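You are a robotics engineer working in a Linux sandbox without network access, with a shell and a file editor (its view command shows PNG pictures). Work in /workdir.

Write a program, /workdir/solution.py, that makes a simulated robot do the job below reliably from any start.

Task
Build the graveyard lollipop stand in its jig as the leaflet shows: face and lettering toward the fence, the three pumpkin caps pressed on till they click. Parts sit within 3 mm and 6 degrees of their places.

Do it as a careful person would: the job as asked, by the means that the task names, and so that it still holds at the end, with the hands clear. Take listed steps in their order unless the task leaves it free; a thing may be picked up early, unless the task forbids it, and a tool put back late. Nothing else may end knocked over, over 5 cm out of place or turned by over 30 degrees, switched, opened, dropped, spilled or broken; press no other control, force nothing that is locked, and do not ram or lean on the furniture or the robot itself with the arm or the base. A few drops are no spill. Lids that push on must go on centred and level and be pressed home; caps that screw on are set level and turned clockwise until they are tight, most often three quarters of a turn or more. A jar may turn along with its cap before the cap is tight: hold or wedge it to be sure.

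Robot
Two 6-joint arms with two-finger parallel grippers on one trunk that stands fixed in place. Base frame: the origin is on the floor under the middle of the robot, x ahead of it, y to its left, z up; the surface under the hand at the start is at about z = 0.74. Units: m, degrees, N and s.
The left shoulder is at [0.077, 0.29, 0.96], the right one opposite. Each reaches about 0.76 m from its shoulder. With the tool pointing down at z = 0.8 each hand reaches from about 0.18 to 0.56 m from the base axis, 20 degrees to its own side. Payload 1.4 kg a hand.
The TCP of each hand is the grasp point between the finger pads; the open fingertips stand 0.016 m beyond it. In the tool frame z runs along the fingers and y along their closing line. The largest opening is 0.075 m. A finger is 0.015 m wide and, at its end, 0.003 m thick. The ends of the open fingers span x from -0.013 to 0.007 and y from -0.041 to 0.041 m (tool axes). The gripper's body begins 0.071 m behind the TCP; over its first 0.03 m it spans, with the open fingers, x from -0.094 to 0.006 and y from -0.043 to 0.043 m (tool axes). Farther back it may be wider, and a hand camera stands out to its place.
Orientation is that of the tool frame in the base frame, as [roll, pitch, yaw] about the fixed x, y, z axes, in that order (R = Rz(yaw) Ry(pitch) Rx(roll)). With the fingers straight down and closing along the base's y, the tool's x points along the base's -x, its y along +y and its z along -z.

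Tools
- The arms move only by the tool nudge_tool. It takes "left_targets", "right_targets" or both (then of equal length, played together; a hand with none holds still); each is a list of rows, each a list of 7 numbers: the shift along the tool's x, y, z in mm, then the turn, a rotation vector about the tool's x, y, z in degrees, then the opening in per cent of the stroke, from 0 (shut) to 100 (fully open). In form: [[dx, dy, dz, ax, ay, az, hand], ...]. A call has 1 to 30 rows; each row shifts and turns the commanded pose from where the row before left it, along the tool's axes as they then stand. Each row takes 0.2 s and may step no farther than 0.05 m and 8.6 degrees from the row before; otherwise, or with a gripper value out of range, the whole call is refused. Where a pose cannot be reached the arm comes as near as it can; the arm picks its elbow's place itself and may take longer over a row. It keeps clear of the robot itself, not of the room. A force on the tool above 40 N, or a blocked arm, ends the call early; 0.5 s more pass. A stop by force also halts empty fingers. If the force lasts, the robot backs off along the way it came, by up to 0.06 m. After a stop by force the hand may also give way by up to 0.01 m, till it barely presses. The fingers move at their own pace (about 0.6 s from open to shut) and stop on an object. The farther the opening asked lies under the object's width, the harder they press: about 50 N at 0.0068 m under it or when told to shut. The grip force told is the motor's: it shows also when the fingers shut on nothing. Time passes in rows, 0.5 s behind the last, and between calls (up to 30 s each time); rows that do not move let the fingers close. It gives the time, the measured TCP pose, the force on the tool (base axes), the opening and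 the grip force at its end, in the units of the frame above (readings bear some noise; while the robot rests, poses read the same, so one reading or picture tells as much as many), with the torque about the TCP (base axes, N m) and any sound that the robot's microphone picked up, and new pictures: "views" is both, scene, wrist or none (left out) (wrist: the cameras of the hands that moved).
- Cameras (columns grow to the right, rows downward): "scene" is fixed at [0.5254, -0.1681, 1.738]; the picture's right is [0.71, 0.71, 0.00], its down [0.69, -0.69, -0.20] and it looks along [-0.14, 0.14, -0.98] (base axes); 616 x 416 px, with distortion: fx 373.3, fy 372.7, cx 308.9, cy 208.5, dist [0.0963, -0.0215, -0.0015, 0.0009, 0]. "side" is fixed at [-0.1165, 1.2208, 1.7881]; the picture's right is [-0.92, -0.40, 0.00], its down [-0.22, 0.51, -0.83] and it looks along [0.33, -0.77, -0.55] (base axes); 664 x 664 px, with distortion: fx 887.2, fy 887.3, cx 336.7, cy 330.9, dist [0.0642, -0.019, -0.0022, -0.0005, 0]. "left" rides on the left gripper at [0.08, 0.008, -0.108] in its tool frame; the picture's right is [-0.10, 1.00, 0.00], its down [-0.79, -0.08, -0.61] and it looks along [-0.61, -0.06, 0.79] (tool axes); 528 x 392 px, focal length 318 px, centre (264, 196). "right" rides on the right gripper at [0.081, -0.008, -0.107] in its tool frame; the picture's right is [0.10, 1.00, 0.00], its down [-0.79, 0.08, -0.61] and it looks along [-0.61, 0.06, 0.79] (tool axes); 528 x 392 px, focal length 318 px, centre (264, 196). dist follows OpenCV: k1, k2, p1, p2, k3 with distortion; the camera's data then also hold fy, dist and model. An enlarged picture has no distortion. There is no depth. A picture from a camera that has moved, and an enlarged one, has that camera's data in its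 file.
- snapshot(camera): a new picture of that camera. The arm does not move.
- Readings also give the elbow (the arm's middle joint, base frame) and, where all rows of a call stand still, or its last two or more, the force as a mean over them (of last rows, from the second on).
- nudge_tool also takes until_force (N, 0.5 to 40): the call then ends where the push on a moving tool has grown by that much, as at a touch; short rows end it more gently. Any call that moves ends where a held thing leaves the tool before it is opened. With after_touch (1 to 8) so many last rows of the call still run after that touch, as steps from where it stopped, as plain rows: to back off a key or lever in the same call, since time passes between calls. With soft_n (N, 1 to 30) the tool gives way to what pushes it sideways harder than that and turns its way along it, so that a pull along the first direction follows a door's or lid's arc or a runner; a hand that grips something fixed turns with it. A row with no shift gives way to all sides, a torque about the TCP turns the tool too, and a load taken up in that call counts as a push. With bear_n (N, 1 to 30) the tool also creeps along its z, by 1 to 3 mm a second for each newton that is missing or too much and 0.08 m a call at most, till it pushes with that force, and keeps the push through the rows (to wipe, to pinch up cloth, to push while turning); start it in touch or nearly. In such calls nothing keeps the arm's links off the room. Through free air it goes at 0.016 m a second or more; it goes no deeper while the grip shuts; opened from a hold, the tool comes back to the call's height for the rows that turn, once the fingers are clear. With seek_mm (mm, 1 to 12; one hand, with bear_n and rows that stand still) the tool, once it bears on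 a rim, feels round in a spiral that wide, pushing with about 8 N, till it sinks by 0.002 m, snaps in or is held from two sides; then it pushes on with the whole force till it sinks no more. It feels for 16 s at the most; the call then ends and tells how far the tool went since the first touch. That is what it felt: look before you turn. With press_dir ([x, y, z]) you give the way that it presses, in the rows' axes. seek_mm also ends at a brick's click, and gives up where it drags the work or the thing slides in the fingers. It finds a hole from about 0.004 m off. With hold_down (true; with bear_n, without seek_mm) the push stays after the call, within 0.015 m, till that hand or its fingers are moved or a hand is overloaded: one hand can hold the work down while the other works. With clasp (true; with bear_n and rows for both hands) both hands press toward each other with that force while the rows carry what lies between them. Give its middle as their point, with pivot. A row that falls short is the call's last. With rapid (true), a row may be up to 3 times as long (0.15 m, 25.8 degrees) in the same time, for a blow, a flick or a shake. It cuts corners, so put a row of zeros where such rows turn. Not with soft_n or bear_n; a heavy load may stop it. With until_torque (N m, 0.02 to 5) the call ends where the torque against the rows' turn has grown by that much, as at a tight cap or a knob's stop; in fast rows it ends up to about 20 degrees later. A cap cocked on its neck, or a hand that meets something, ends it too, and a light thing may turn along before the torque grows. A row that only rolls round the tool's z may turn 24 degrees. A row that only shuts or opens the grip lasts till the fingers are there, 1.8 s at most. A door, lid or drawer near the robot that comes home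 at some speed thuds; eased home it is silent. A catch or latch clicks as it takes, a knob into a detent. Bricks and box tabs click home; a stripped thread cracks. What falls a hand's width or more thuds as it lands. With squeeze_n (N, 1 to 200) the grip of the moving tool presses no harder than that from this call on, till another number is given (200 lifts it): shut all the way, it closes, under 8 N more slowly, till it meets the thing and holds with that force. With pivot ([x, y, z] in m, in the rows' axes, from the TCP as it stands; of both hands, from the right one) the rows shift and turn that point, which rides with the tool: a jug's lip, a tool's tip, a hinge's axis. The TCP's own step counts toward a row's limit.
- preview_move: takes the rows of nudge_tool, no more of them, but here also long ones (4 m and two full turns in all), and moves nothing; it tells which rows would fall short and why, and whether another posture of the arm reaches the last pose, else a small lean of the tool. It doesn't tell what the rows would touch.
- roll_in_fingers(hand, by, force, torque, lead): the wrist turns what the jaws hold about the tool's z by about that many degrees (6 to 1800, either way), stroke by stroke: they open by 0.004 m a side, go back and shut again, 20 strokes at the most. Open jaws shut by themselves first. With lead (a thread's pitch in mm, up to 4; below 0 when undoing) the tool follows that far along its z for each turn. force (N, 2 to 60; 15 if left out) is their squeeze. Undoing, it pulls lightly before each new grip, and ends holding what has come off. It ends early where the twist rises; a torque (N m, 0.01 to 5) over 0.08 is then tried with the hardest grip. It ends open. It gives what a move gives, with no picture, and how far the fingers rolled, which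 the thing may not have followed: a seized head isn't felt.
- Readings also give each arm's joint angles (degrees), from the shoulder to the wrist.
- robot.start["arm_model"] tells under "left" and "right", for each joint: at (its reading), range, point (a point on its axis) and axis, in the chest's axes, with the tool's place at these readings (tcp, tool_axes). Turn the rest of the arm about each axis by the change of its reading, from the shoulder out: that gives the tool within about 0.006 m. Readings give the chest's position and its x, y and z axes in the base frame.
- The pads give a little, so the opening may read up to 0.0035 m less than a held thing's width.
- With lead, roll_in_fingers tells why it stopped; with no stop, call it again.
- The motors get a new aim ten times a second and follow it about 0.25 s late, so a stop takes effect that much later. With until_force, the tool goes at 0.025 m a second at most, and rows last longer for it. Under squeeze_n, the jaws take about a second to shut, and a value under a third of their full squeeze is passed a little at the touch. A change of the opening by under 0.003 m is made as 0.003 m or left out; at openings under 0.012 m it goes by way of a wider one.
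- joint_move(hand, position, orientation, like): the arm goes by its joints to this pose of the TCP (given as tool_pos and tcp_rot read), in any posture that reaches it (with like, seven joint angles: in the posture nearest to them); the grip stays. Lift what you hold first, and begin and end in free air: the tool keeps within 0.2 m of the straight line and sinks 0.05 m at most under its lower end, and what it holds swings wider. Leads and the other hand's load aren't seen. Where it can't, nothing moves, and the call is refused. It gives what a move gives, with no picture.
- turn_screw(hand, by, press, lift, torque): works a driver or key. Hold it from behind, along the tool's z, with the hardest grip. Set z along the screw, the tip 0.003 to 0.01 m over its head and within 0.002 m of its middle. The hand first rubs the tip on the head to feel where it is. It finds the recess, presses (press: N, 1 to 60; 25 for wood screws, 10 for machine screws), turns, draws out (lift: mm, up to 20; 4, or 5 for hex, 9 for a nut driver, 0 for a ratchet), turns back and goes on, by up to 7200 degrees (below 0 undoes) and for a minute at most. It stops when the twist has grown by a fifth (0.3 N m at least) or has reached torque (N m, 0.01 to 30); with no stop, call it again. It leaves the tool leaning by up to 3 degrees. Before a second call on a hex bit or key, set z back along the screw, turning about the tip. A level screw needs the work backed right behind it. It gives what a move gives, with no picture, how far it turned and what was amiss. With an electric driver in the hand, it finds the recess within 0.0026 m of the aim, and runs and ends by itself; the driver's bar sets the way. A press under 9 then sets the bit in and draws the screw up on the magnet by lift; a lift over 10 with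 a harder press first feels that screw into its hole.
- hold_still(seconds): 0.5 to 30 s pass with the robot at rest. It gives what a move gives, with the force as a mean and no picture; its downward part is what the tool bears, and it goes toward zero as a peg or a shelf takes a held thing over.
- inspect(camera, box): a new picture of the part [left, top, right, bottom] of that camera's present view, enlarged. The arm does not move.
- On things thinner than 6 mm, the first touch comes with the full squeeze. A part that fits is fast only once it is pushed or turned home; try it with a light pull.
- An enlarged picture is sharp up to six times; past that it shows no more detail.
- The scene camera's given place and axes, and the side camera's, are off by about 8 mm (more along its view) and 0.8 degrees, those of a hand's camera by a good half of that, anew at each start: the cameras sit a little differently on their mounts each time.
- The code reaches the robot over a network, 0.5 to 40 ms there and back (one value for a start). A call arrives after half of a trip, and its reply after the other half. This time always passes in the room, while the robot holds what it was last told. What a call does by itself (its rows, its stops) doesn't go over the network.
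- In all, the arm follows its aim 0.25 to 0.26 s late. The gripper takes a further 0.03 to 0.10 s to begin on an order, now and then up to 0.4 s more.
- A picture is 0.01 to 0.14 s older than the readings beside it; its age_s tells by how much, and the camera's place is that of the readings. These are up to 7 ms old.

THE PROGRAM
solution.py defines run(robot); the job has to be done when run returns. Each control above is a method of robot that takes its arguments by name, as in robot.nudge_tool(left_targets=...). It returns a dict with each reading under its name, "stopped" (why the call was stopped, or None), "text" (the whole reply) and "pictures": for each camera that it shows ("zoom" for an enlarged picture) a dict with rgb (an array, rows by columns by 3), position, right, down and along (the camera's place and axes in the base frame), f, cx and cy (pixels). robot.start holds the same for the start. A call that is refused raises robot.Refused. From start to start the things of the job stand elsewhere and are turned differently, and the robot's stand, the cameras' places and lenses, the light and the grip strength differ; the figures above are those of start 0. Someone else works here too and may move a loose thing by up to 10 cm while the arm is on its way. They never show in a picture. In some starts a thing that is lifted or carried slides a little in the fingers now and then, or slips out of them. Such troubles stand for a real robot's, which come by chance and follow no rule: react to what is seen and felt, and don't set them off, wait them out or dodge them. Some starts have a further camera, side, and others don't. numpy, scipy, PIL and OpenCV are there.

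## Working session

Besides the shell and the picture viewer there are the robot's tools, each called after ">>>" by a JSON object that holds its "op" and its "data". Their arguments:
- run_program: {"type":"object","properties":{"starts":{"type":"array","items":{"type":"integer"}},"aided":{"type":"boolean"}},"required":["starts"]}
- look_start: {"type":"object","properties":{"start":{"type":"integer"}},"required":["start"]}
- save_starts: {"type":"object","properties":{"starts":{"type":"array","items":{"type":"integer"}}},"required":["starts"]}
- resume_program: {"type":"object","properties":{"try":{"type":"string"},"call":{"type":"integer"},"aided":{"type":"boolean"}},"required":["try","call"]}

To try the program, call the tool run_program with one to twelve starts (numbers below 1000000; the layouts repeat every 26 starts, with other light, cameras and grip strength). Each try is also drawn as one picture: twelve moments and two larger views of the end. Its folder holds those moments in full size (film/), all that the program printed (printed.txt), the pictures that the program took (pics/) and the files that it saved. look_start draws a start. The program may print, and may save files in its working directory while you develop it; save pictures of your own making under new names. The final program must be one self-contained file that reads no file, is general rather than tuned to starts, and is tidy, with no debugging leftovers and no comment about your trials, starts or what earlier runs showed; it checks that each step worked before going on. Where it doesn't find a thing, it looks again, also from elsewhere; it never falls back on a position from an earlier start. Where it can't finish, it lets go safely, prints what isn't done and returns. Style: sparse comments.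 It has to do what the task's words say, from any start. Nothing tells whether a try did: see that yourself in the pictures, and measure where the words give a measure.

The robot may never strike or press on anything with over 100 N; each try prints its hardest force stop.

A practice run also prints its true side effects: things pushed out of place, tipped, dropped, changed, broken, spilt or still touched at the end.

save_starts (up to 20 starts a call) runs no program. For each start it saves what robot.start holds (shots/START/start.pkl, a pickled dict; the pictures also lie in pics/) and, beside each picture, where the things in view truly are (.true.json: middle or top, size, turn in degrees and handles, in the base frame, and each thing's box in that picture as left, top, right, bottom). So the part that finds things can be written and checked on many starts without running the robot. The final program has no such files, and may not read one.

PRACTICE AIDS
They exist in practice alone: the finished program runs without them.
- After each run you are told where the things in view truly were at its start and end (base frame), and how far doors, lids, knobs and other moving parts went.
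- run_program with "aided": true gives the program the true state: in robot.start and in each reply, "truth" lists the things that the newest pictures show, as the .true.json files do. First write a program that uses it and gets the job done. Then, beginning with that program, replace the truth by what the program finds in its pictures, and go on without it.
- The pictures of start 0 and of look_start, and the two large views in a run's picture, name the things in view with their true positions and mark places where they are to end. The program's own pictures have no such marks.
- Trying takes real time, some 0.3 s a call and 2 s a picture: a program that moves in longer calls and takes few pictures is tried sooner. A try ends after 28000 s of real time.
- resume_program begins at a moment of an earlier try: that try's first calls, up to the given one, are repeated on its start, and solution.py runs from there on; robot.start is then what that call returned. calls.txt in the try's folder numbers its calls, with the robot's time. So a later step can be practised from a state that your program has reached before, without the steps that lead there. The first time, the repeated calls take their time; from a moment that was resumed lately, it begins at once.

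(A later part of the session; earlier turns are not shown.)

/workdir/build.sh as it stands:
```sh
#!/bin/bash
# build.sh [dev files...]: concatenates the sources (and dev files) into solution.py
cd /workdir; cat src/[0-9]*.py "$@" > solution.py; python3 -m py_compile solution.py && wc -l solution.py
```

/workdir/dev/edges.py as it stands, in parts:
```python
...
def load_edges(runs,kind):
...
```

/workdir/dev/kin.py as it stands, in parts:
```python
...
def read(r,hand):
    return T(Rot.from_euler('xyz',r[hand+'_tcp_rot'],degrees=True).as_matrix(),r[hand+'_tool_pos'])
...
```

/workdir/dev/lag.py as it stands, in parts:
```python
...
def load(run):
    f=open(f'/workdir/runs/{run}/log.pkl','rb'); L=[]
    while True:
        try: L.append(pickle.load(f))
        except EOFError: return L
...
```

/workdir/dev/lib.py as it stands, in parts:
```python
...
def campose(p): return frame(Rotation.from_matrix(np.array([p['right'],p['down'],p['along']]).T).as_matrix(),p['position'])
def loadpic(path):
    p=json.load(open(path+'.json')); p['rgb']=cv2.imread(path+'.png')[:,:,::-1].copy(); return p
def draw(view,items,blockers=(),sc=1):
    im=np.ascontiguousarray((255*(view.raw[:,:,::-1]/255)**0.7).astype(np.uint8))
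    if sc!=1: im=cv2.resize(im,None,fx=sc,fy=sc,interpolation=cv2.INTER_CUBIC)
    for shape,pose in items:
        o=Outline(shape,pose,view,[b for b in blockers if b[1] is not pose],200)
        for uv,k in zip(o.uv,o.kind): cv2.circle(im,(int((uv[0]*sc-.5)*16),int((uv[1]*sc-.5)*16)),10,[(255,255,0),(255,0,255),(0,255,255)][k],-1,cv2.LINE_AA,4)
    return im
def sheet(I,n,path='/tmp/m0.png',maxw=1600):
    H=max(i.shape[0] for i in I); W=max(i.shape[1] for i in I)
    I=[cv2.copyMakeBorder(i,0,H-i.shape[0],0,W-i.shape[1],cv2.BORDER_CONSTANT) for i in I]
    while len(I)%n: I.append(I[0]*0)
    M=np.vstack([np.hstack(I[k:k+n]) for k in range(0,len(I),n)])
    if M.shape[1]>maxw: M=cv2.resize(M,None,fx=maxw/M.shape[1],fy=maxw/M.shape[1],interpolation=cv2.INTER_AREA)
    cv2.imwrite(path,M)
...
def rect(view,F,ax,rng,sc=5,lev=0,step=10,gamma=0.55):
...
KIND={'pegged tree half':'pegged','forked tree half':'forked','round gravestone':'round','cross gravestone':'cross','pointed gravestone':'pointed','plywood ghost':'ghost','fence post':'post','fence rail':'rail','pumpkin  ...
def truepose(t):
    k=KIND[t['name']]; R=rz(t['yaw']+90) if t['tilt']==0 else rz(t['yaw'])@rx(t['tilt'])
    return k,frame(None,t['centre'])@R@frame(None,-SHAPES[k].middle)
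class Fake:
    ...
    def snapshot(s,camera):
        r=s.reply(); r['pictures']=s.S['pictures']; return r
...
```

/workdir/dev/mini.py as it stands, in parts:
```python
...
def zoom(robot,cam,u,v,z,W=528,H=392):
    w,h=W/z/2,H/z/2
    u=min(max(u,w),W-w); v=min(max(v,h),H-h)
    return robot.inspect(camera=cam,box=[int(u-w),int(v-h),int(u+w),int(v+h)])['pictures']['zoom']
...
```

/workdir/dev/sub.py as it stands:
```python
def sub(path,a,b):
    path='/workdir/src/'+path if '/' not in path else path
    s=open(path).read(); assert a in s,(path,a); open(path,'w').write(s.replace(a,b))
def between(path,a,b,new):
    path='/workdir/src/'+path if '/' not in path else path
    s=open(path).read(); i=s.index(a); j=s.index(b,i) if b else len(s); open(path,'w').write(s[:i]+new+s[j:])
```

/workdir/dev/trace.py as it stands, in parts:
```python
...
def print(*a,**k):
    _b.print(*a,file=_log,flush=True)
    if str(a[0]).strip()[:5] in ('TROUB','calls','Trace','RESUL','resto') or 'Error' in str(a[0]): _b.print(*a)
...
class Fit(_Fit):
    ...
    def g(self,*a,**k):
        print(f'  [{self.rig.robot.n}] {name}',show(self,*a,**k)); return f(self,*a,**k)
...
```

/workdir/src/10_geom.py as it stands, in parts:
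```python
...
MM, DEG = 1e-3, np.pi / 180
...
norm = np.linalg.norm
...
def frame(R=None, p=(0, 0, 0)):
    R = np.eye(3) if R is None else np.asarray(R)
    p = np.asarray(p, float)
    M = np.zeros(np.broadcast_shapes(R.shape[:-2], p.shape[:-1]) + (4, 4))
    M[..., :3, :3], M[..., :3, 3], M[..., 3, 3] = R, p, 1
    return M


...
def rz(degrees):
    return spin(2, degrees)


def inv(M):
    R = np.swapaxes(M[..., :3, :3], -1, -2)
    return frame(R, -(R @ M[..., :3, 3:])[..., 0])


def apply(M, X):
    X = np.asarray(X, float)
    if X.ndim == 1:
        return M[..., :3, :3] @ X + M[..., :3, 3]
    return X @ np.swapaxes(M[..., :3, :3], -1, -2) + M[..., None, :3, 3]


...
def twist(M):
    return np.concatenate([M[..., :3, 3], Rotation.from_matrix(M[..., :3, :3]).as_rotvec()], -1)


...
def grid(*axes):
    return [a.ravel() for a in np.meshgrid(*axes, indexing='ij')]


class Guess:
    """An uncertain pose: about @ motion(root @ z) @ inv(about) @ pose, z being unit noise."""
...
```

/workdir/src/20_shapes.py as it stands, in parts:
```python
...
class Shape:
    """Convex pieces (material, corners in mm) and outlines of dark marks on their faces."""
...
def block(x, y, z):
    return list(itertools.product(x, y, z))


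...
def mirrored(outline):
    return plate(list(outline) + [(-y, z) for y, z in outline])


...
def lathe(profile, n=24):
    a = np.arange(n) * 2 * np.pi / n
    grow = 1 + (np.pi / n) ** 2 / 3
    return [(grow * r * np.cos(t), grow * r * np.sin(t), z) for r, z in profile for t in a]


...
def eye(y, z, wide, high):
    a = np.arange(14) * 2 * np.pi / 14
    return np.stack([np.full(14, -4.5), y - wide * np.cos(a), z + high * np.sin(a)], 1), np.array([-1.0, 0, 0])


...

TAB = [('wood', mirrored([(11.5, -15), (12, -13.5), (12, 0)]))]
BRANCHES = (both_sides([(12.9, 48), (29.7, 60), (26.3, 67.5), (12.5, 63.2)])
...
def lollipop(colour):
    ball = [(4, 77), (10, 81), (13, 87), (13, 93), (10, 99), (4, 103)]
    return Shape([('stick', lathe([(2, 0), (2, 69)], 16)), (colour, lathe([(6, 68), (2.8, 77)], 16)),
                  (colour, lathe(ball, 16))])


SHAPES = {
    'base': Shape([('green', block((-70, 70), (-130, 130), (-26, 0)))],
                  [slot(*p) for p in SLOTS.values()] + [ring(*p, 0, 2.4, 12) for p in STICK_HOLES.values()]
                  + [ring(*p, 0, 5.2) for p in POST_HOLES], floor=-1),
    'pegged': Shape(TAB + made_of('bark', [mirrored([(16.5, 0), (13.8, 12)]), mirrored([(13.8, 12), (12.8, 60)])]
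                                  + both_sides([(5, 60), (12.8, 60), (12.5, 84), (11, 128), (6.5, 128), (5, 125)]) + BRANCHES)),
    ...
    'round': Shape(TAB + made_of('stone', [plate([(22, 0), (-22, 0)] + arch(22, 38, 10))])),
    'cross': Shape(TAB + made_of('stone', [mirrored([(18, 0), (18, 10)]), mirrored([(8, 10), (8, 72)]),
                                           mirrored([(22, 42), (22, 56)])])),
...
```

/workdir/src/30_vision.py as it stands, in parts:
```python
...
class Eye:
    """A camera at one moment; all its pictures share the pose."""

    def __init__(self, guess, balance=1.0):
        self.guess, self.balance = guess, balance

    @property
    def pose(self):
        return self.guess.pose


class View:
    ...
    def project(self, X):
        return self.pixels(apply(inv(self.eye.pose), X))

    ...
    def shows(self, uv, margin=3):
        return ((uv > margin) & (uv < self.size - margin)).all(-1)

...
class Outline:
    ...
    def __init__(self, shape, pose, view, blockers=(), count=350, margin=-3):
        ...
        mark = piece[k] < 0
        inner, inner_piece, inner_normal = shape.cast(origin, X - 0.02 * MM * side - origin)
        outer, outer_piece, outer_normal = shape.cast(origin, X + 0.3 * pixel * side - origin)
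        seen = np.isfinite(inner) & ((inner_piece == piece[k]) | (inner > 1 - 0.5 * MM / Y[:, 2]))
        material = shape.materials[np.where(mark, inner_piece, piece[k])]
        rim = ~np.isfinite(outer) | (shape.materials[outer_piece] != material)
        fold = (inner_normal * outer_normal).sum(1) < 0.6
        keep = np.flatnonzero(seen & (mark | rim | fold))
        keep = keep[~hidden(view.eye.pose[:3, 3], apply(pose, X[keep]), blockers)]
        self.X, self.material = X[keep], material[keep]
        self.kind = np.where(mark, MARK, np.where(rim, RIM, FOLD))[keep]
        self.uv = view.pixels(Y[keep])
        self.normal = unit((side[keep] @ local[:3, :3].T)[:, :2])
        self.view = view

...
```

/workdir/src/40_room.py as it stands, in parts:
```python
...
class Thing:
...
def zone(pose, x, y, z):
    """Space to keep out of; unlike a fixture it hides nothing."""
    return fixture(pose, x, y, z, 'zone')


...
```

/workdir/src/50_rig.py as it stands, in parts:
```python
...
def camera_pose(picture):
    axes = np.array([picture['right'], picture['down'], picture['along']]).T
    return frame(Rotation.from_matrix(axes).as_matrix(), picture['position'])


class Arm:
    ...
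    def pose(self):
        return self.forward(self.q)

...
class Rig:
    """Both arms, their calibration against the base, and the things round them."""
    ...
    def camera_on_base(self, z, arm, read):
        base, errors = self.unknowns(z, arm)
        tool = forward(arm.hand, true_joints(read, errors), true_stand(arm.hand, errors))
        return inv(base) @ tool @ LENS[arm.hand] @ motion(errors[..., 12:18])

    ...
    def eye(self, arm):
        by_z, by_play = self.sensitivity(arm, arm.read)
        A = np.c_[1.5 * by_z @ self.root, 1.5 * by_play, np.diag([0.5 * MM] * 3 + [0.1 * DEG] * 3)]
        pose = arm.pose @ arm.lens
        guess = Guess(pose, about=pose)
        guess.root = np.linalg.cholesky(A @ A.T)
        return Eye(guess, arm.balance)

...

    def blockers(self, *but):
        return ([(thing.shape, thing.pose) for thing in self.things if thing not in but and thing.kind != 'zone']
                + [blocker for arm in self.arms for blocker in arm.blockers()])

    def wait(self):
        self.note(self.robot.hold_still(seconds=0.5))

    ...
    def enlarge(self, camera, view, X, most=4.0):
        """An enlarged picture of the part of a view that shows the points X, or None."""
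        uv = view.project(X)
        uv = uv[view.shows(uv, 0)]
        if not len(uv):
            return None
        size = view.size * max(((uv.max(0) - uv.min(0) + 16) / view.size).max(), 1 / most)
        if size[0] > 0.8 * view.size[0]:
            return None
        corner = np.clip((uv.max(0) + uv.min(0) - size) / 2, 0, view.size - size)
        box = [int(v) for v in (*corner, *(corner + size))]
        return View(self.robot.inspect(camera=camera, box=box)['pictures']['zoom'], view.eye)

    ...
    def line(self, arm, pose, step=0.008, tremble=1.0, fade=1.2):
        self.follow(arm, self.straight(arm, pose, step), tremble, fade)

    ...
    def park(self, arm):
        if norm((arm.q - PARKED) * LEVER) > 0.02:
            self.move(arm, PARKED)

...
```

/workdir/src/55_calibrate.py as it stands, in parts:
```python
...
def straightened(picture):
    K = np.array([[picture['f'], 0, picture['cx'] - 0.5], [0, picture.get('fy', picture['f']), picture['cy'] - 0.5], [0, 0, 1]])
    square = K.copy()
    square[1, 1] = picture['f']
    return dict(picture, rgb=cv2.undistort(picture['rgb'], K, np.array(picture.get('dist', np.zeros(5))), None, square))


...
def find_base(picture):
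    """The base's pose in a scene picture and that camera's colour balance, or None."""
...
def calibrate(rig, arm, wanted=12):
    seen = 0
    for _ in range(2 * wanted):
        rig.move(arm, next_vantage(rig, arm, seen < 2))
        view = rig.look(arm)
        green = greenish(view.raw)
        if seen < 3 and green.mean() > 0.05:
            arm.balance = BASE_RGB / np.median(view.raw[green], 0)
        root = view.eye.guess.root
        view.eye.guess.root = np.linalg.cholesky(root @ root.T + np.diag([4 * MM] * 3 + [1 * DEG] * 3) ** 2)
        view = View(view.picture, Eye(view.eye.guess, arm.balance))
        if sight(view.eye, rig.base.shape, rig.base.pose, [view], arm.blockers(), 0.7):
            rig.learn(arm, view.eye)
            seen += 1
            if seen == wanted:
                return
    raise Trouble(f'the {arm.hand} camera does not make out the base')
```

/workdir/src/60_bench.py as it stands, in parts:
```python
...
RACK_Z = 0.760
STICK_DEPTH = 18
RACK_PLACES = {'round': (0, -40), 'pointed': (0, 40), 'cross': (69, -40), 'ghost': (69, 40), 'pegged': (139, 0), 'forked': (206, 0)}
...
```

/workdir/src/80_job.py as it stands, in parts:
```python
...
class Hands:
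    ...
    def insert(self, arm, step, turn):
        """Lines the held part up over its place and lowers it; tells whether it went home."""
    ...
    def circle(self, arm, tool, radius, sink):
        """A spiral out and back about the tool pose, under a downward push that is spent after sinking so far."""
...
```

View /tmp/m0.png

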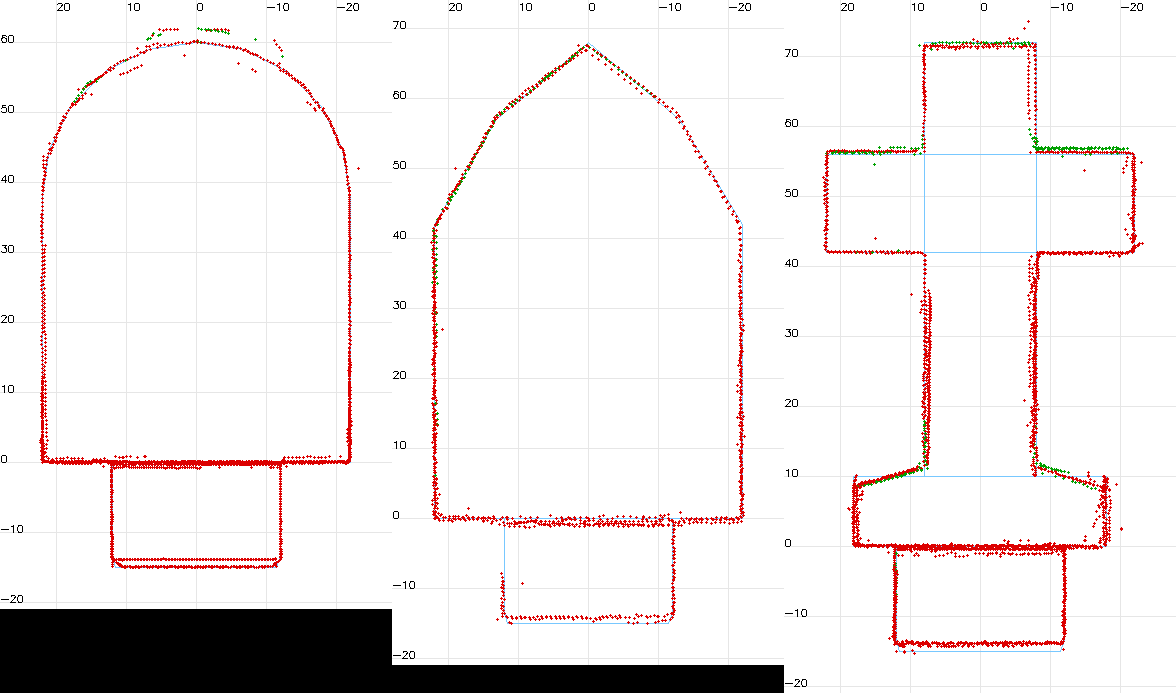

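```bash
cd /workdir && python3 - <<'E'
import sys; sys.path.insert(0,'dev')
from sub import *
sub('20_shapes.py',"TAB = [('wood', mirrored([(11.5, -15), (12, -13.5), (12, 0)]))]","TAB = [('wood', block((-4.5, 4.5), (-12, 12), (-13.8, 0)) + block((-3.4, 3.4), (-10.9, 10.9), (-15,)))]")
sub('20_shapes.py',"mirrored([(18, 0), (18, 10)]), mirrored([(8, 10), (8, 72)])","mirrored([(18, 0), (18, 8), (8, 12)]), mirrored([(8, 12), (8, 72)])")
sub('60_bench.py',"STICK_DEPTH = 18","STICK_DEPTH = 20")
E
cat > /tmp/a.py <<'E'
__name__='x'; exec(open('/workdir/dev/edges.py').read())
def latheplot(runs,kinds,sc=9,maxsd=0.0012):
    sh=SHAPES[kinds[0]]; lo,hi=sh.low*1000-4,sh.high*1000+4
    W,H=int((hi[1]+3)*sc),int((hi[2]-lo[2])*sc); im=np.full((H,W+30,3),255,np.uint8)
    P=lambda y,z:(int(y*sc)+30,int((hi[2]-z)*sc))
    for y in range(0,20,2): cv2.line(im,P(y,-50),P(y,200),(230,230,230),1); cv2.putText(im,str(y),(P(y,0)[0],10),0,0.3,(0,0,0))
    for z in range(-20,150,5): cv2.line(im,P(-70,z),P(70,z),(230,230,230),1); cv2.putText(im,str(z),(0,P(0,z)[1]),0,0.35,(0,0,0))
    for e in sh.edges: cv2.line(im,P(norm(e[:2])*1000,e[2]*1000),P(norm(e[3:5])*1000,e[5]*1000),(255,200,120),1)
    for kind in kinds:
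      for (_,n,X,ek,mat,o,rays,st,inn,sd) in load_edges(runs,kind):
        t=((X-o)*rays).sum(1); Y=(o+rays*t[:,None])[st>0.2]*1000
        for y,e in zip(Y,ek[st>0.2]): cv2.circle(im,P(norm(y[:2]),y[2]),1,[(0,0,220),(0,160,0),(200,0,200)][e],-1)
    return im
a=latheplot(['021'],['red','yellow']); 
import glob
F=sorted(glob.glob('/workdir/runs/021_start0/fit_*yellow.jpg')); print(F)
b=cv2.imread(F[6]); print(b.shape); b=b[:,-1056:]
H=max(a.shape[0],b.shape[0]); pad=lambda i:cv2.copyMakeBorder(i,0,H-i.shape[0],0,0,cv2.BORDER_CONSTANT)
cv2.imwrite('/tmp/m0.png',np.hstack([pad(a),pad(b)]))
E
python3 /tmp/a.py
```

```text
['/workdir/runs/021_start0/fit_028_yellow.jpg', '/workdir/runs/021_start0/fit_029_yellow.jpg', '/workdir/runs/021_start0/fit_030_yellow.jpg', '/workdir/runs/021_start0/fit_031_yellow.jpg', '/workdir/runs/021_start0/fit_032_yellow.jpg', '/workdir/runs/021_start0/fit_033_yellow.jpg', '/workdir/runs/021_start0/fit_034_yellow.jpg', '/workdir/runs/021_start0/fit_035_yellow.jpg', '/workdir/runs/021_start0/fit_038_yellow.jpg', '/workdir/runs/021_start0/fit_041_yellow.jpg', '/workdir/runs/021_start0/fit_044_yellow.jpg']
(784, 1584, 3)
```

View /tmp/m0.png

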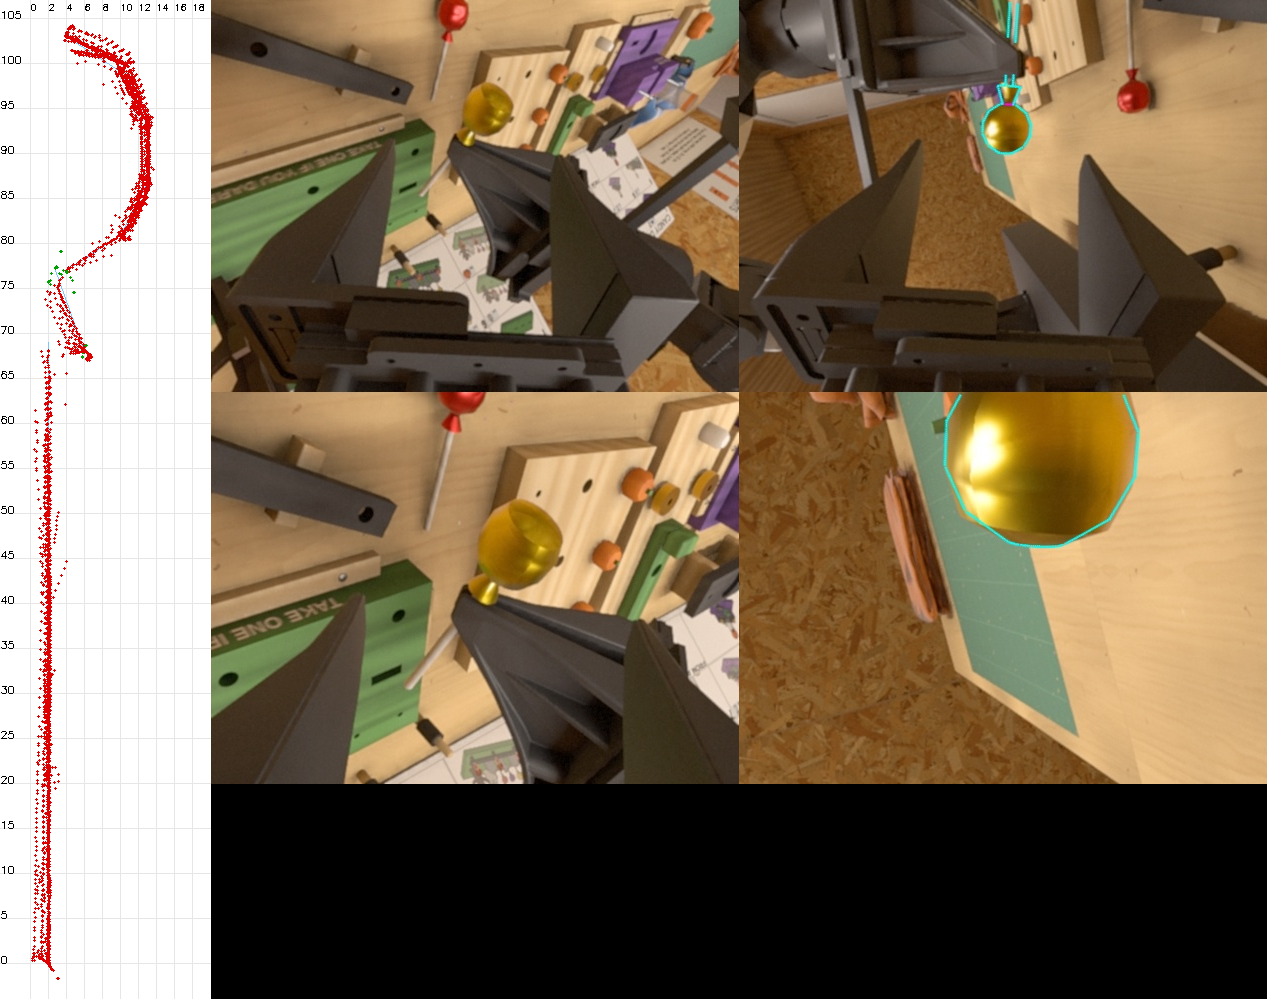

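```bash
cd /workdir && cat > /tmp/a.py <<'E'
import cv2,glob,numpy as np
F=sorted(glob.glob('/workdir/runs/021_start0/fit_*'))
print([f.split('/')[-1][4:-4] for f in F if 'red' in f or 'yellow' in f])
P=sorted(glob.glob('/workdir/runs/021_start0/pics/*zoom.png')); print(len(P),P[:3])
I=[]
for p in P:
    n=int(p.split('/')[-1].split('_')[0])
    if 114<=n<=232:
        im=cv2.imread(p); im=cv2.resize(im,(352,261),interpolation=cv2.INTER_AREA); cv2.putText(im,str(n),(3,15),0,0.5,(255,255,255)); I.append(im)
while len(I)%4: I.append(I[0]*0)
cv2.imwrite('/tmp/m0.png',np.vstack([np.hstack(I[k:k+4]) for k in range(0,len(I),4)])); print(len(I))
E
python3 /tmp/a.py
```

```text
['028_yellow', '029_yellow', '030_yellow', '031_yellow', '032_yellow', '033_yellow', '034_yellow', '035_yellow', '038_yellow', '041_yellow', '044_yellow', '045_red', '046_red', '049_red', '052_red', '055_red']
57 ['/workdir/runs/021_start0/pics/008_zoom.png', '/workdir/runs/021_start0/pics/014_zoom.png', '/workdir/runs/021_start0/pics/035_zoom.png']
16
```

View /tmp/m0.png

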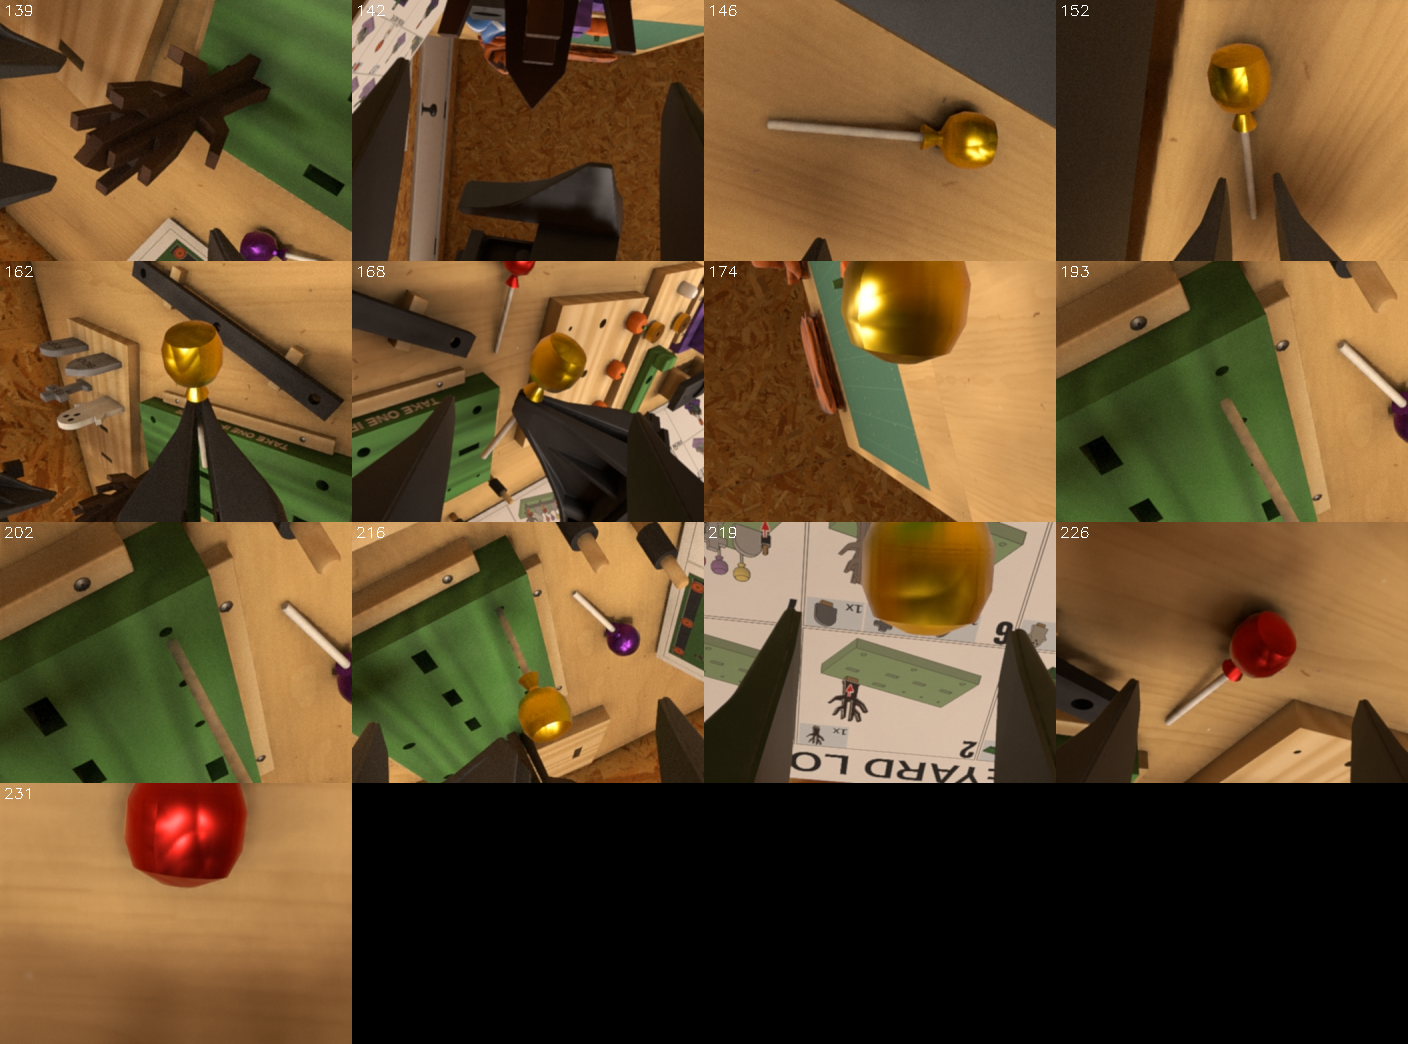

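```bash
cd /workdir && cat > /tmp/a.py <<'E'
exec(open('/workdir/dev/lib.py').read())
p=loadpic('/workdir/runs/021_start0/pics/146_zoom'); eye=Eye(Guess(campose(p)),np.array([0.873,1.054,1.045])); v=View(p,eye)
Y=pickle.load(open('dev/layouts.pkl','rb'))[0]
k,M=[truepose(t) for t in Y['truth'] if t['name'].startswith('yellow')][0]
def lol(colour):
    ball = [(3.2, 76.5), (10, 80.5), (12.8, 86.5), (12.8, 93.5), (10, 100), (2.5, 103)]
    return Shape([('stick', lathe([(2, 0), (2, 68)], 16)), (colour, lathe([(6, 67.5), (2.8, 76.5)], 16)),(colour, lathe(ball, 16))])
sh=lol('yellow')
f=Fit(sh,Guess(M,(15,15,10),(5,5,8),frame(None,apply(M,sh.middle))),[v]); f=Fit(sh,Guess(f.pose,(2,2,5),(2,2,2),frame(None,apply(f.pose,sh.middle))),[v]); print(f.support)
o=(inv(f.pose)@eye.pose)[:3,3]; print(o); F=f.pose@rz(np.arctan2(o[1],o[0])/DEG)
a=rect(v,F,(2,1),((55,110),(-18,18)),14,0,5); b=rect(v,F,(2,1),((-5,50),(-9,9)),14,0,5)
sheet([np.vstack([a,b]),draw(v,[(sh,f.pose)],sc=1.6)],2)
E
python3 /tmp/a.py
```

```text
0.731554388999939
[0.053 0.225 0.02 ]
```

View /tmp/m0.png

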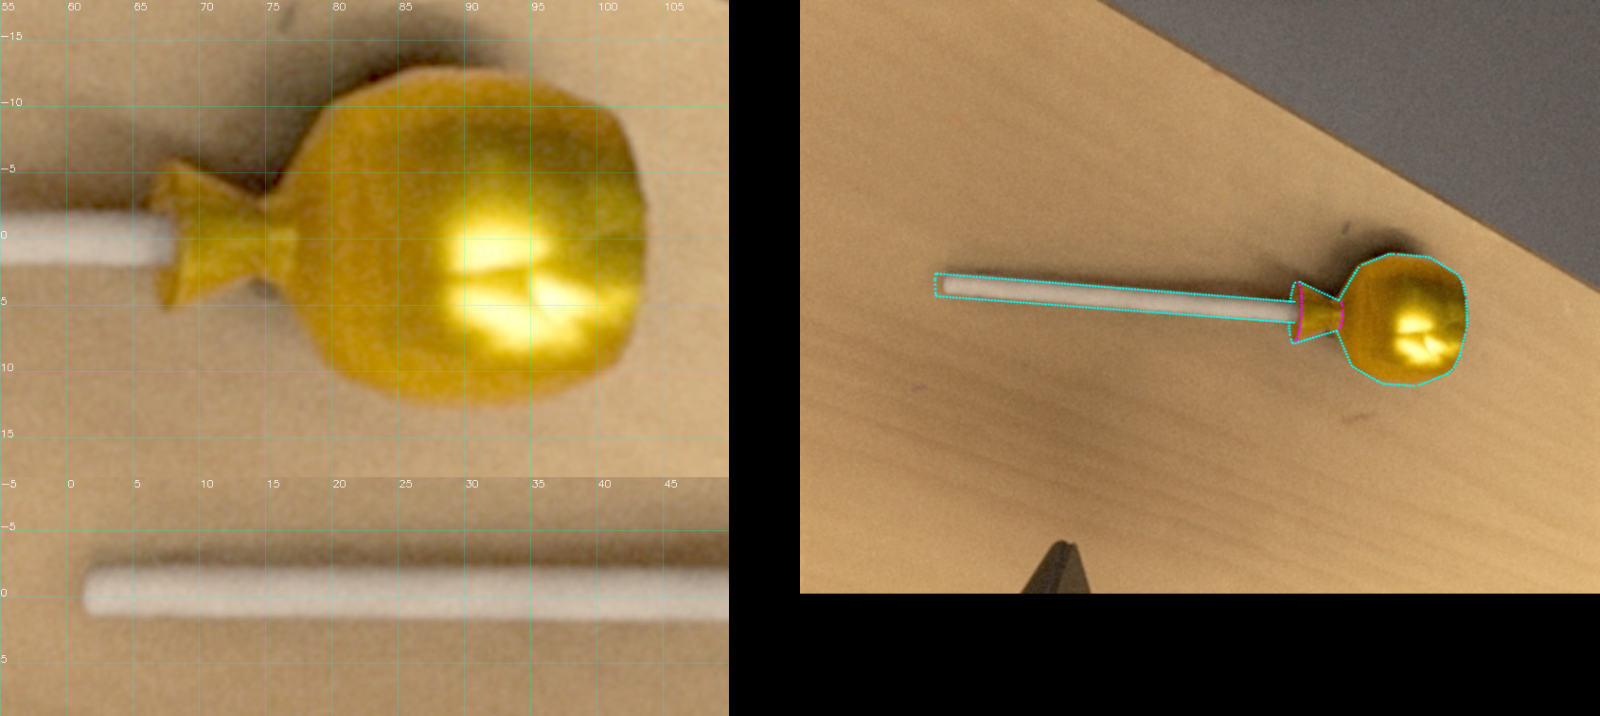

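```bash
cd /workdir && python3 - <<'E'
import sys; sys.path.insert(0,'dev')
from sub import *
between('20_shapes.py',"    ball = [(4, 77)","\n\nSHAPES",'''    ball = [(3.2, 75.3), (10.1, 79.5), (12.8, 85.7), (12.8, 93), (9.9, 100), (2.5, 103)]
    return Shape([('stick', lathe([(2, 0), (2, 67)], 16)), (colour, lathe([(5.7, 66.8), (2.6, 75.3)], 16)),
                  (colour, lathe(ball, 16))])
''')
sub('30_vision.py','''    """A camera at one moment; all its pictures share the pose."""

    def __init__(self, guess, balance=1.0):
        self.guess, self.balance = guess, balance''','''    """A camera at one moment; all its pictures share the pose and the hands that stood in its way."""

    def __init__(self, guess, balance=1.0, blockers=()):
        self.guess, self.balance, self.blockers = guess, balance, list(blockers)''')
sub('30_vision.py',"apply(pose, X[keep]), blockers)]","apply(pose, X[keep]), [*blockers, *view.eye.blockers])]")
sub('50_rig.py',"return Eye(guess, arm.balance)","return Eye(guess, arm.balance, self.hands())")
between('50_rig.py',"    def blockers(self, *but):","    def wait",'''    def hands(self):
        return [blocker for arm in self.arms for blocker in arm.blockers()]

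    def blockers(self, *but):
        return [(thing.shape, thing.pose) for thing in self.things
                if thing not in but and thing.kind != 'zone' and not thing.lost]

''')
sub('50_rig.py','''        uv = uv[view.shows(uv, 0)]
        if not len(uv):
            return None
''','''        if not view.shows(uv, 0).any():
            return None
        uv = np.clip(uv, 0, view.size)
''')
sub('55_calibrate.py',"Eye(view.eye.guess, arm.balance))","Eye(view.eye.guess, arm.balance, rig.hands()))")
sub('55_calibrate.py',"[view], arm.blockers(), 0.7)","[view], least=0.7)")
E
cat dev/e5.py; for d in runs/01[0-2]*; do echo $d $(stat -c %y $d/solution.py | cut -c12-19) $(stat -c %y $d/printed.txt | cut -c12-19) $(tail -1 $d/printed.txt | cut -c1-60); ls $d/*.pkl; done
```

```text
def run(robot):
    rig = Rig(robot)
    slab = fixture(np.eye(4), (170, 1000), (-700, 700), (700, 890))
    rig.things.append(slab)
    for arm in rig.arms: rig.park(arm)
    pic = straightened(robot.snapshot(camera='scene')['pictures']['scene'])
    rig.first_base, bal = find_base(pic)
    rig.base = Thing('base', rig.first_base); rig.things.append(rig.base)
    rig.things.append(fixture(rig.first_base, (130, 500), (-400, 700), (0, 400)))
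    rig.things.append(fixture(rig.first_base, (-500, 500), (-500, -400), (0, 900)))
    rig.things.remove(slab); rig.things.append(fixture(rig.first_base, (-330, 500), (-500, 700), (-30, 45))); rig.things.append(fixture(rig.first_base, (-250, 150), (-500, -140), (-30, 130)))
    for arm in rig.arms:
        calibrate(rig, arm, 14); rig.park(arm)
    print(rig.base.pose[:3,3], heading(rig.base.pose))
    sd = np.sqrt((rig.root**2).sum(1))
    for arm in rig.arms:
        u=np.r_[[1]*12,[1000]*3,[57.3]*3]
        print(arm.hand, (arm.errors*u).round(2), arm.balance); print('   sd', (rig.unknowns(sd,arm)[1]*u).round(2))
    print([round(float(norm(w@twist(b@rig.camera_on_base(rig.z,a,r)))),1) for a,r,b,w in rig.sightings])
    _pk.dump((rig.z,rig.first_base,[(a.hand,r,b,w) for a,r,b,w in rig.sightings]),open('cal.pkl','wb'))
    v=View(pic,Eye(Guess(camera_pose(pic))))
    for x in (0.28,0.62):
        for y in (-0.3,0,0.3):
            rig.enlarge('scene',v,np.array([[x-.14,y-.14,.74],[x+.14,y+.14,.74],[x-.14,y+.14,.74],[x+.14,y-.14,.74]]))
runs/010_start0 02:49:33 02:49:37 calls 3 real 3 in calls 3
runs/010_start0/log.pkl
runs/010_start10 02:49:33 02:49:36 calls 3 real 3 in calls 2
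runs/010_start10/log.pkl
runs/010_start4 02:49:33 02:49:37 calls 3 real 4 in calls 3
runs/010_start4/log.pkl
runs/011_start0 02:50:42 02:50:48 calls 5 real 6 in calls 5
runs/011_start0/log.pkl
runs/011_start10 02:50:41 02:50:47 calls 5 real 5 in calls 5
runs/011_start10/log.pkl
runs/011_start4 02:50:41 02:50:48 calls 5 real 6 in calls 5
runs/011_start4/log.pkl
runs/012_start0 02:51:18 02:52:50 calls 96 real 91 in calls 82
runs/012_start0/cal.pkl
runs/012_start0/log.pkl
```

```bash
cd /workdir && cat > /tmp/a.py <<'E'
exec(open('/workdir/dev/lib.py').read())
L=pickle.load(open('dev/layouts.pkl','rb'))
for s in range(16):
    Y=L[s]; b=Y['base'][:2,3]; T=Y['truth']; g=lambda n:[t for t in T if n in t['name']]
    rel=lambda t:((np.array(t['centre'][:2])-b)*1000).round().astype(int).tolist()
    p=g('pegged')[0]; c=g('pumpkin'); r=g('rail')[0]
    P=truepose(p)[1]; dev=max(norm((inv(P)@truepose(t)[1])[:2,3]*1000-(np.array(RACK_PLACES[KIND[t['name']]])-(139,0))) for t in T if KIND[t['name']] in RACK_PLACES)
    print(s,(b*1000).round(),'peg',rel(p),p['yaw']+90,round(dev,1),'caps',[rel(t) for t in c][::2],[t['centre'][2] for t in c][0],c[0]['yaw']+90,'rail',rel(r),r['yaw']+90,r['centre'][2],len(T))
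print(L[0].keys())
E
python3 /tmp/a.py
```

```text
0 [501. -34.] peg [12, -255] -11.0 1.2 caps [[-97, 327], [32, 316]] 0.771 -5.0 rail [-171, -8] -28.0 0.756 16
1 [ 501. -134.] peg [-49, -256] 3.0 2.2 caps [[-122, 308], [8, 308]] 0.771 0.0 rail [-152, -33] 14.0 0.756 16
2 [551. -86.] peg [14, -295] -3.0 1.3 caps [[-122, 310], [8, 310]] 0.771 0.0 rail [-123, -20] -4.0 0.756 16
3 [551. -85.] peg [9, -295] 2.0 2.4 caps [[-160, 294], [-31, 298]] 0.771 2.0 rail [-115, -33] 1.0 0.756 16
4 [602. -84.] peg [14, -280] -3.0 1.3 caps [[-123, 308], [7, 308]] 0.771 0.0 rail [-122, -10] 2.0 0.756 16
5 [550. -35.] peg [7, -267] 6.0 1.4 caps [[-121, 309], [9, 309]] 0.771 0.0 rail [-115, -11] 4.0 0.756 16
6 [552. -34.] peg [-33, -274] -8.0 1.8 caps [[-152, 318], [-22, 313]] 0.771 -2.0 rail [-129, -1] 0.0 0.756 16
7 [552. -84.] peg [-22, -247] -7.0 1.5 caps [[-123, 308], [7, 308]] 0.771 0.0 rail [-128, 1] 1.0 0.756 16
8 [601. -34.] peg [-50, -280] -10.0 1.2 caps [[-122, 308], [8, 308]] 0.771 0.0 rail [-158, -29] 17.0 0.756 16
9 [502. -85.] peg [6, -283] 2.0 1.7 caps [[-200, 302], [-72, 323]] 0.771 10.0 rail [-117, 10] -1.0 0.756 16
10 [ 551. -135.] peg [-72, -265] -6.0 1.7 caps [[-42, 316], [88, 320]] 0.771 2.0 rail [-134, -31] 12.0 0.756 16
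11 [501. -83.] peg [24, -295] -14.0 2.6 caps [[-122, 307], [8, 307]] 0.771 0.0 rail [-139, -3] -5.0 0.756 16
12 [551. -34.] peg [-31, -274] -17.0 1.8 caps [[-122, 308], [8, 308]] 0.771 0.0 rail [-117, -6] 3.0 0.756 16
13 [601. -86.] peg [-55, -278] -7.0 1.5 caps [[-77, 300], [53, 300]] 0.771 0.0 rail [-128, 1] 0.0 0.756 16
14 [601. -85.] peg [-14, -255] 16.0 1.8 caps [[-38, 321], [84, 278]] 0.771 -19.0 rail [-122, -14] -5.0 0.756 16
15 [551. -85.] peg [-3, -298] -12.0 1.8 caps [[-106, 288], [24, 298]] 0.771 5.0 rail [-118, -23] -1.0 0.756 16
dict_keys(['base', 'cam', 'truth'])
```

```bash
cd /workdir && cat > src/65_survey.py <<'E'
# ------------------------------------------------------------------ survey

BENCH_LOW, BENCH_HIGH = np.array([-0.36, -0.42]), np.array([0.26, 0.42])


def mosaic(robot, wide, X, zoom=3):
    """One sharp picture, pieced together from enlargements, of the part of the scene view that shows the points X."""
    uv = wide.project(X)
    uv = uv[wide.shows(uv, 0)]
    low, high = np.floor(uv.min(0)), np.ceil(uv.max(0))
    size = tuple(int(v) for v in zoom * (high - low))
    f, centre = zoom * wide.f, zoom * (wide.centre - low)

    def paste(picture, canvas):
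        k = f / picture['f']
        corner = centre - 0.5 - k * (np.array([picture['cx'], picture['cy']]) - 0.5)
        return cv2.warpAffine(picture['rgb'], np.c_[k * np.eye(2), corner], size, canvas, cv2.INTER_LINEAR,
                              cv2.BORDER_TRANSPARENT)

    canvas = paste(wide.picture, np.zeros((*size[::-1], 3), np.uint8))
    tile = wide.size / zoom
    rows = np.floor((uv[:, 1] - low[1]) / (tile[1] - 6))
    for row in np.unique(rows):
        u = uv[rows == row, 0]
        for left in np.arange(u.min(), u.max() + 1, tile[0] - 6):
            corner = np.clip((left - 3, low[1] + row * (tile[1] - 6) - 3), 0, wide.size - tile)
            box = [int(v) for v in (*corner, *(corner + tile))]
            canvas = paste(robot.inspect(camera='scene', box=box)['pictures']['zoom'], canvas)
    return View({'rgb': canvas, 'f': f, 'cx': centre[0], 'cy': centre[1]}, wide.eye)


E
cat > dev/e10.py <<'E'
def run(robot):
    rig = Rig(robot)
    slab = zone(np.eye(4), (170, 1000), (-700, 700), (700, 890))
    rig.things.append(slab)
    for arm in rig.arms: rig.park(arm)
    pic = straightened(robot.snapshot(camera='scene')['pictures']['scene'])
    rig.first_base, bal = find_base(pic)
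    rig.base = Thing('base', rig.first_base); rig.things.append(rig.base)
    wide=View(pic,Eye(Guess(camera_pose(pic)),bal,rig.hands()))
    x,y,z=grid(np.linspace(BENCH_LOW[0],BENCH_HIGH[0],30),np.linspace(BENCH_LOW[1],BENCH_HIGH[1],30),[-0.028])
    v=mosaic(robot,wide,apply(rig.first_base,np.c_[x,y,z]))
    _pk.dump((pic,v.picture,bal,rig.first_base,[(a.hand,a.q,a.width) for a in rig.arms]),open('scene.pkl','wb'))
    rig.things.append(zone(rig.first_base, (130, 500), (-400, 700), (0, 400)))
    rig.things.append(zone(rig.first_base, (-500, 500), (-500, -400), (0, 900)))
    rig.things.remove(slab); rig.things.append(zone(rig.first_base, (-330, 500), (-500, 700), (-30, 45))); rig.things.append(zone(rig.first_base, (-250, 150), (-500, -140), (-30, 130)))
    for arm in rig.arms:
        calibrate(rig, arm); rig.park(arm)
    print('fit',[round(float(norm(w@twist(b@rig.camera_on_base(rig.z,a,r)))),1) for a,r,b,w in rig.sightings])
    _pk.dump((rig.z,rig.first_base,[(a.hand,r,b,w) for a,r,b,w in rig.sightings]),open('cal.pkl','wb'))
    _pk.dump(([a.balance for a in rig.arms],rig.base.pose),open('bal.pkl','wb'))
E
./build.sh dev/trace.py dev/e10.py dev/harness.py
```

```text
1902 solution.py
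```

>>> {"op": "run_program", "data": {"starts": [6]}}

```text
start 6: the program ran to its end; ended at 204 s after 95 calls; force stops 0; side effects: none; picture: runs/022_start6/film.png
truly, at the start (base frame, m): pegged tree half middle [0.519, -0.308, 0.816], turned -98.0 degrees; forked tree half middle [0.587, -0.318, 0.817], turned -98.0 degrees; round gravestone middle [0.375, -0.329, 0.782], turned -98.0 degrees; cross gravestone middle [0.445, -0.339, 0.788], turned -98.0 degrees; pointed gravestone middle [0.386, -0.25, 0.786], turned -98.0 degrees; plywood ghost middle [0.455, -0.259, 0.796], turned -98.0 degrees; fence post middle [0.606, 0.25, 0.747], turned 84.0 degrees; fence post middle [0.366, 0.03, 0.768], turned 149.0 degrees; fence post middle [0.691, 0.086, 0.768], turned 119.0 degrees; fence rail middle [0.423, -0.035, 0.756], turned -90.0 degrees; yellow ball lollipop middle [0.659, 0.177, 0.748], turned 23.0 degrees; purple ball lollipop middle [0.358, -0.095, 0.748], turned 167.0 degrees; red ball lollipop middle [0.297, 0.093, 0.748], turned 72.0 degrees; pumpkin cap middle [0.4, 0.284, 0.771], turned -92.0 degrees; pumpkin cap middle [0.465, 0.282, 0.771], turned -92.0 degrees; pumpkin cap middle [0.53, 0.279, 0.771], turned -92.0 degrees
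truly, at the end (base frame, m): pegged tree half middle [0.519, -0.308, 0.816], turned -98.0 degrees; forked tree half middle [0.587, -0.318, 0.817], turned -98.0 degrees; round gravestone middle [0.375, -0.329, 0.782], turned -98.0 degrees; cross gravestone middle [0.445, -0.339, 0.788], turned -98.0 degrees; pointed gravestone middle [0.386, -0.25, 0.786], turned -98.0 degrees; plywood ghost middle [0.455, -0.259, 0.796], turned -98.0 degrees; fence post middle [0.606, 0.25, 0.747], turned 84.0 degrees; fence post middle [0.366, 0.03, 0.768], turned 149.0 degrees; fence post middle [0.691, 0.086, 0.768], turned 119.0 degrees; fence rail middle [0.423, -0.035, 0.756], turned -90.0 degrees; yellow ball lollipop middle [0.659, 0.177, 0.748], turned 23.0 degrees; purple ball lollipop middle [0.358, -0.095, 0.748], turned 167.0 degrees; red ball lollipop middle [0.297, 0.093, 0.748], turned 72.0 degrees; pumpkin cap middle [0.4, 0.284, 0.771], turned -92.0 degrees; pumpkin cap middle [0.465, 0.282, 0.771], turned -92.0 degrees; pumpkin cap middle [0.53, 0.279, 0.771], turned -92.0 degrees
calls 95 real 132 in calls 124
```

```bash
cd /workdir && cat runs/022_start6/trace.txt | tail -3 | cut -c1-200; python3 -c "
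import pickle,cv2
pic,m,bal,b,a=pickle.load(open('runs/022_start6/scene.pkl','rb')); print(m['rgb'].shape,bal); cv2.imwrite('/tmp/m0.png',m['rgb'][:,:,::-1])"; ls runs/022_start6/pics | grep -c zoom.png
```

```text
      fit 2 base sup 0.04 n 54 z [-0.   0.7  0.4 -0.  -0.   0.1] sd 13.67
fit [0.8, 0.9, 1.1, 1.5, 1.3, 0.8, 0.7, 1.0, 0.6, 0.5, 0.5, 1.5, 1.2, 1.1, 0.3, 1.1, 1.2, 0.9, 0.3, 1.2, 0.8, 0.8, 0.4, 0.7]
calls 95 real 132 in calls 124
(1053, 1275, 3) [0.86111111 0.98979592 0.80701754]
7
```

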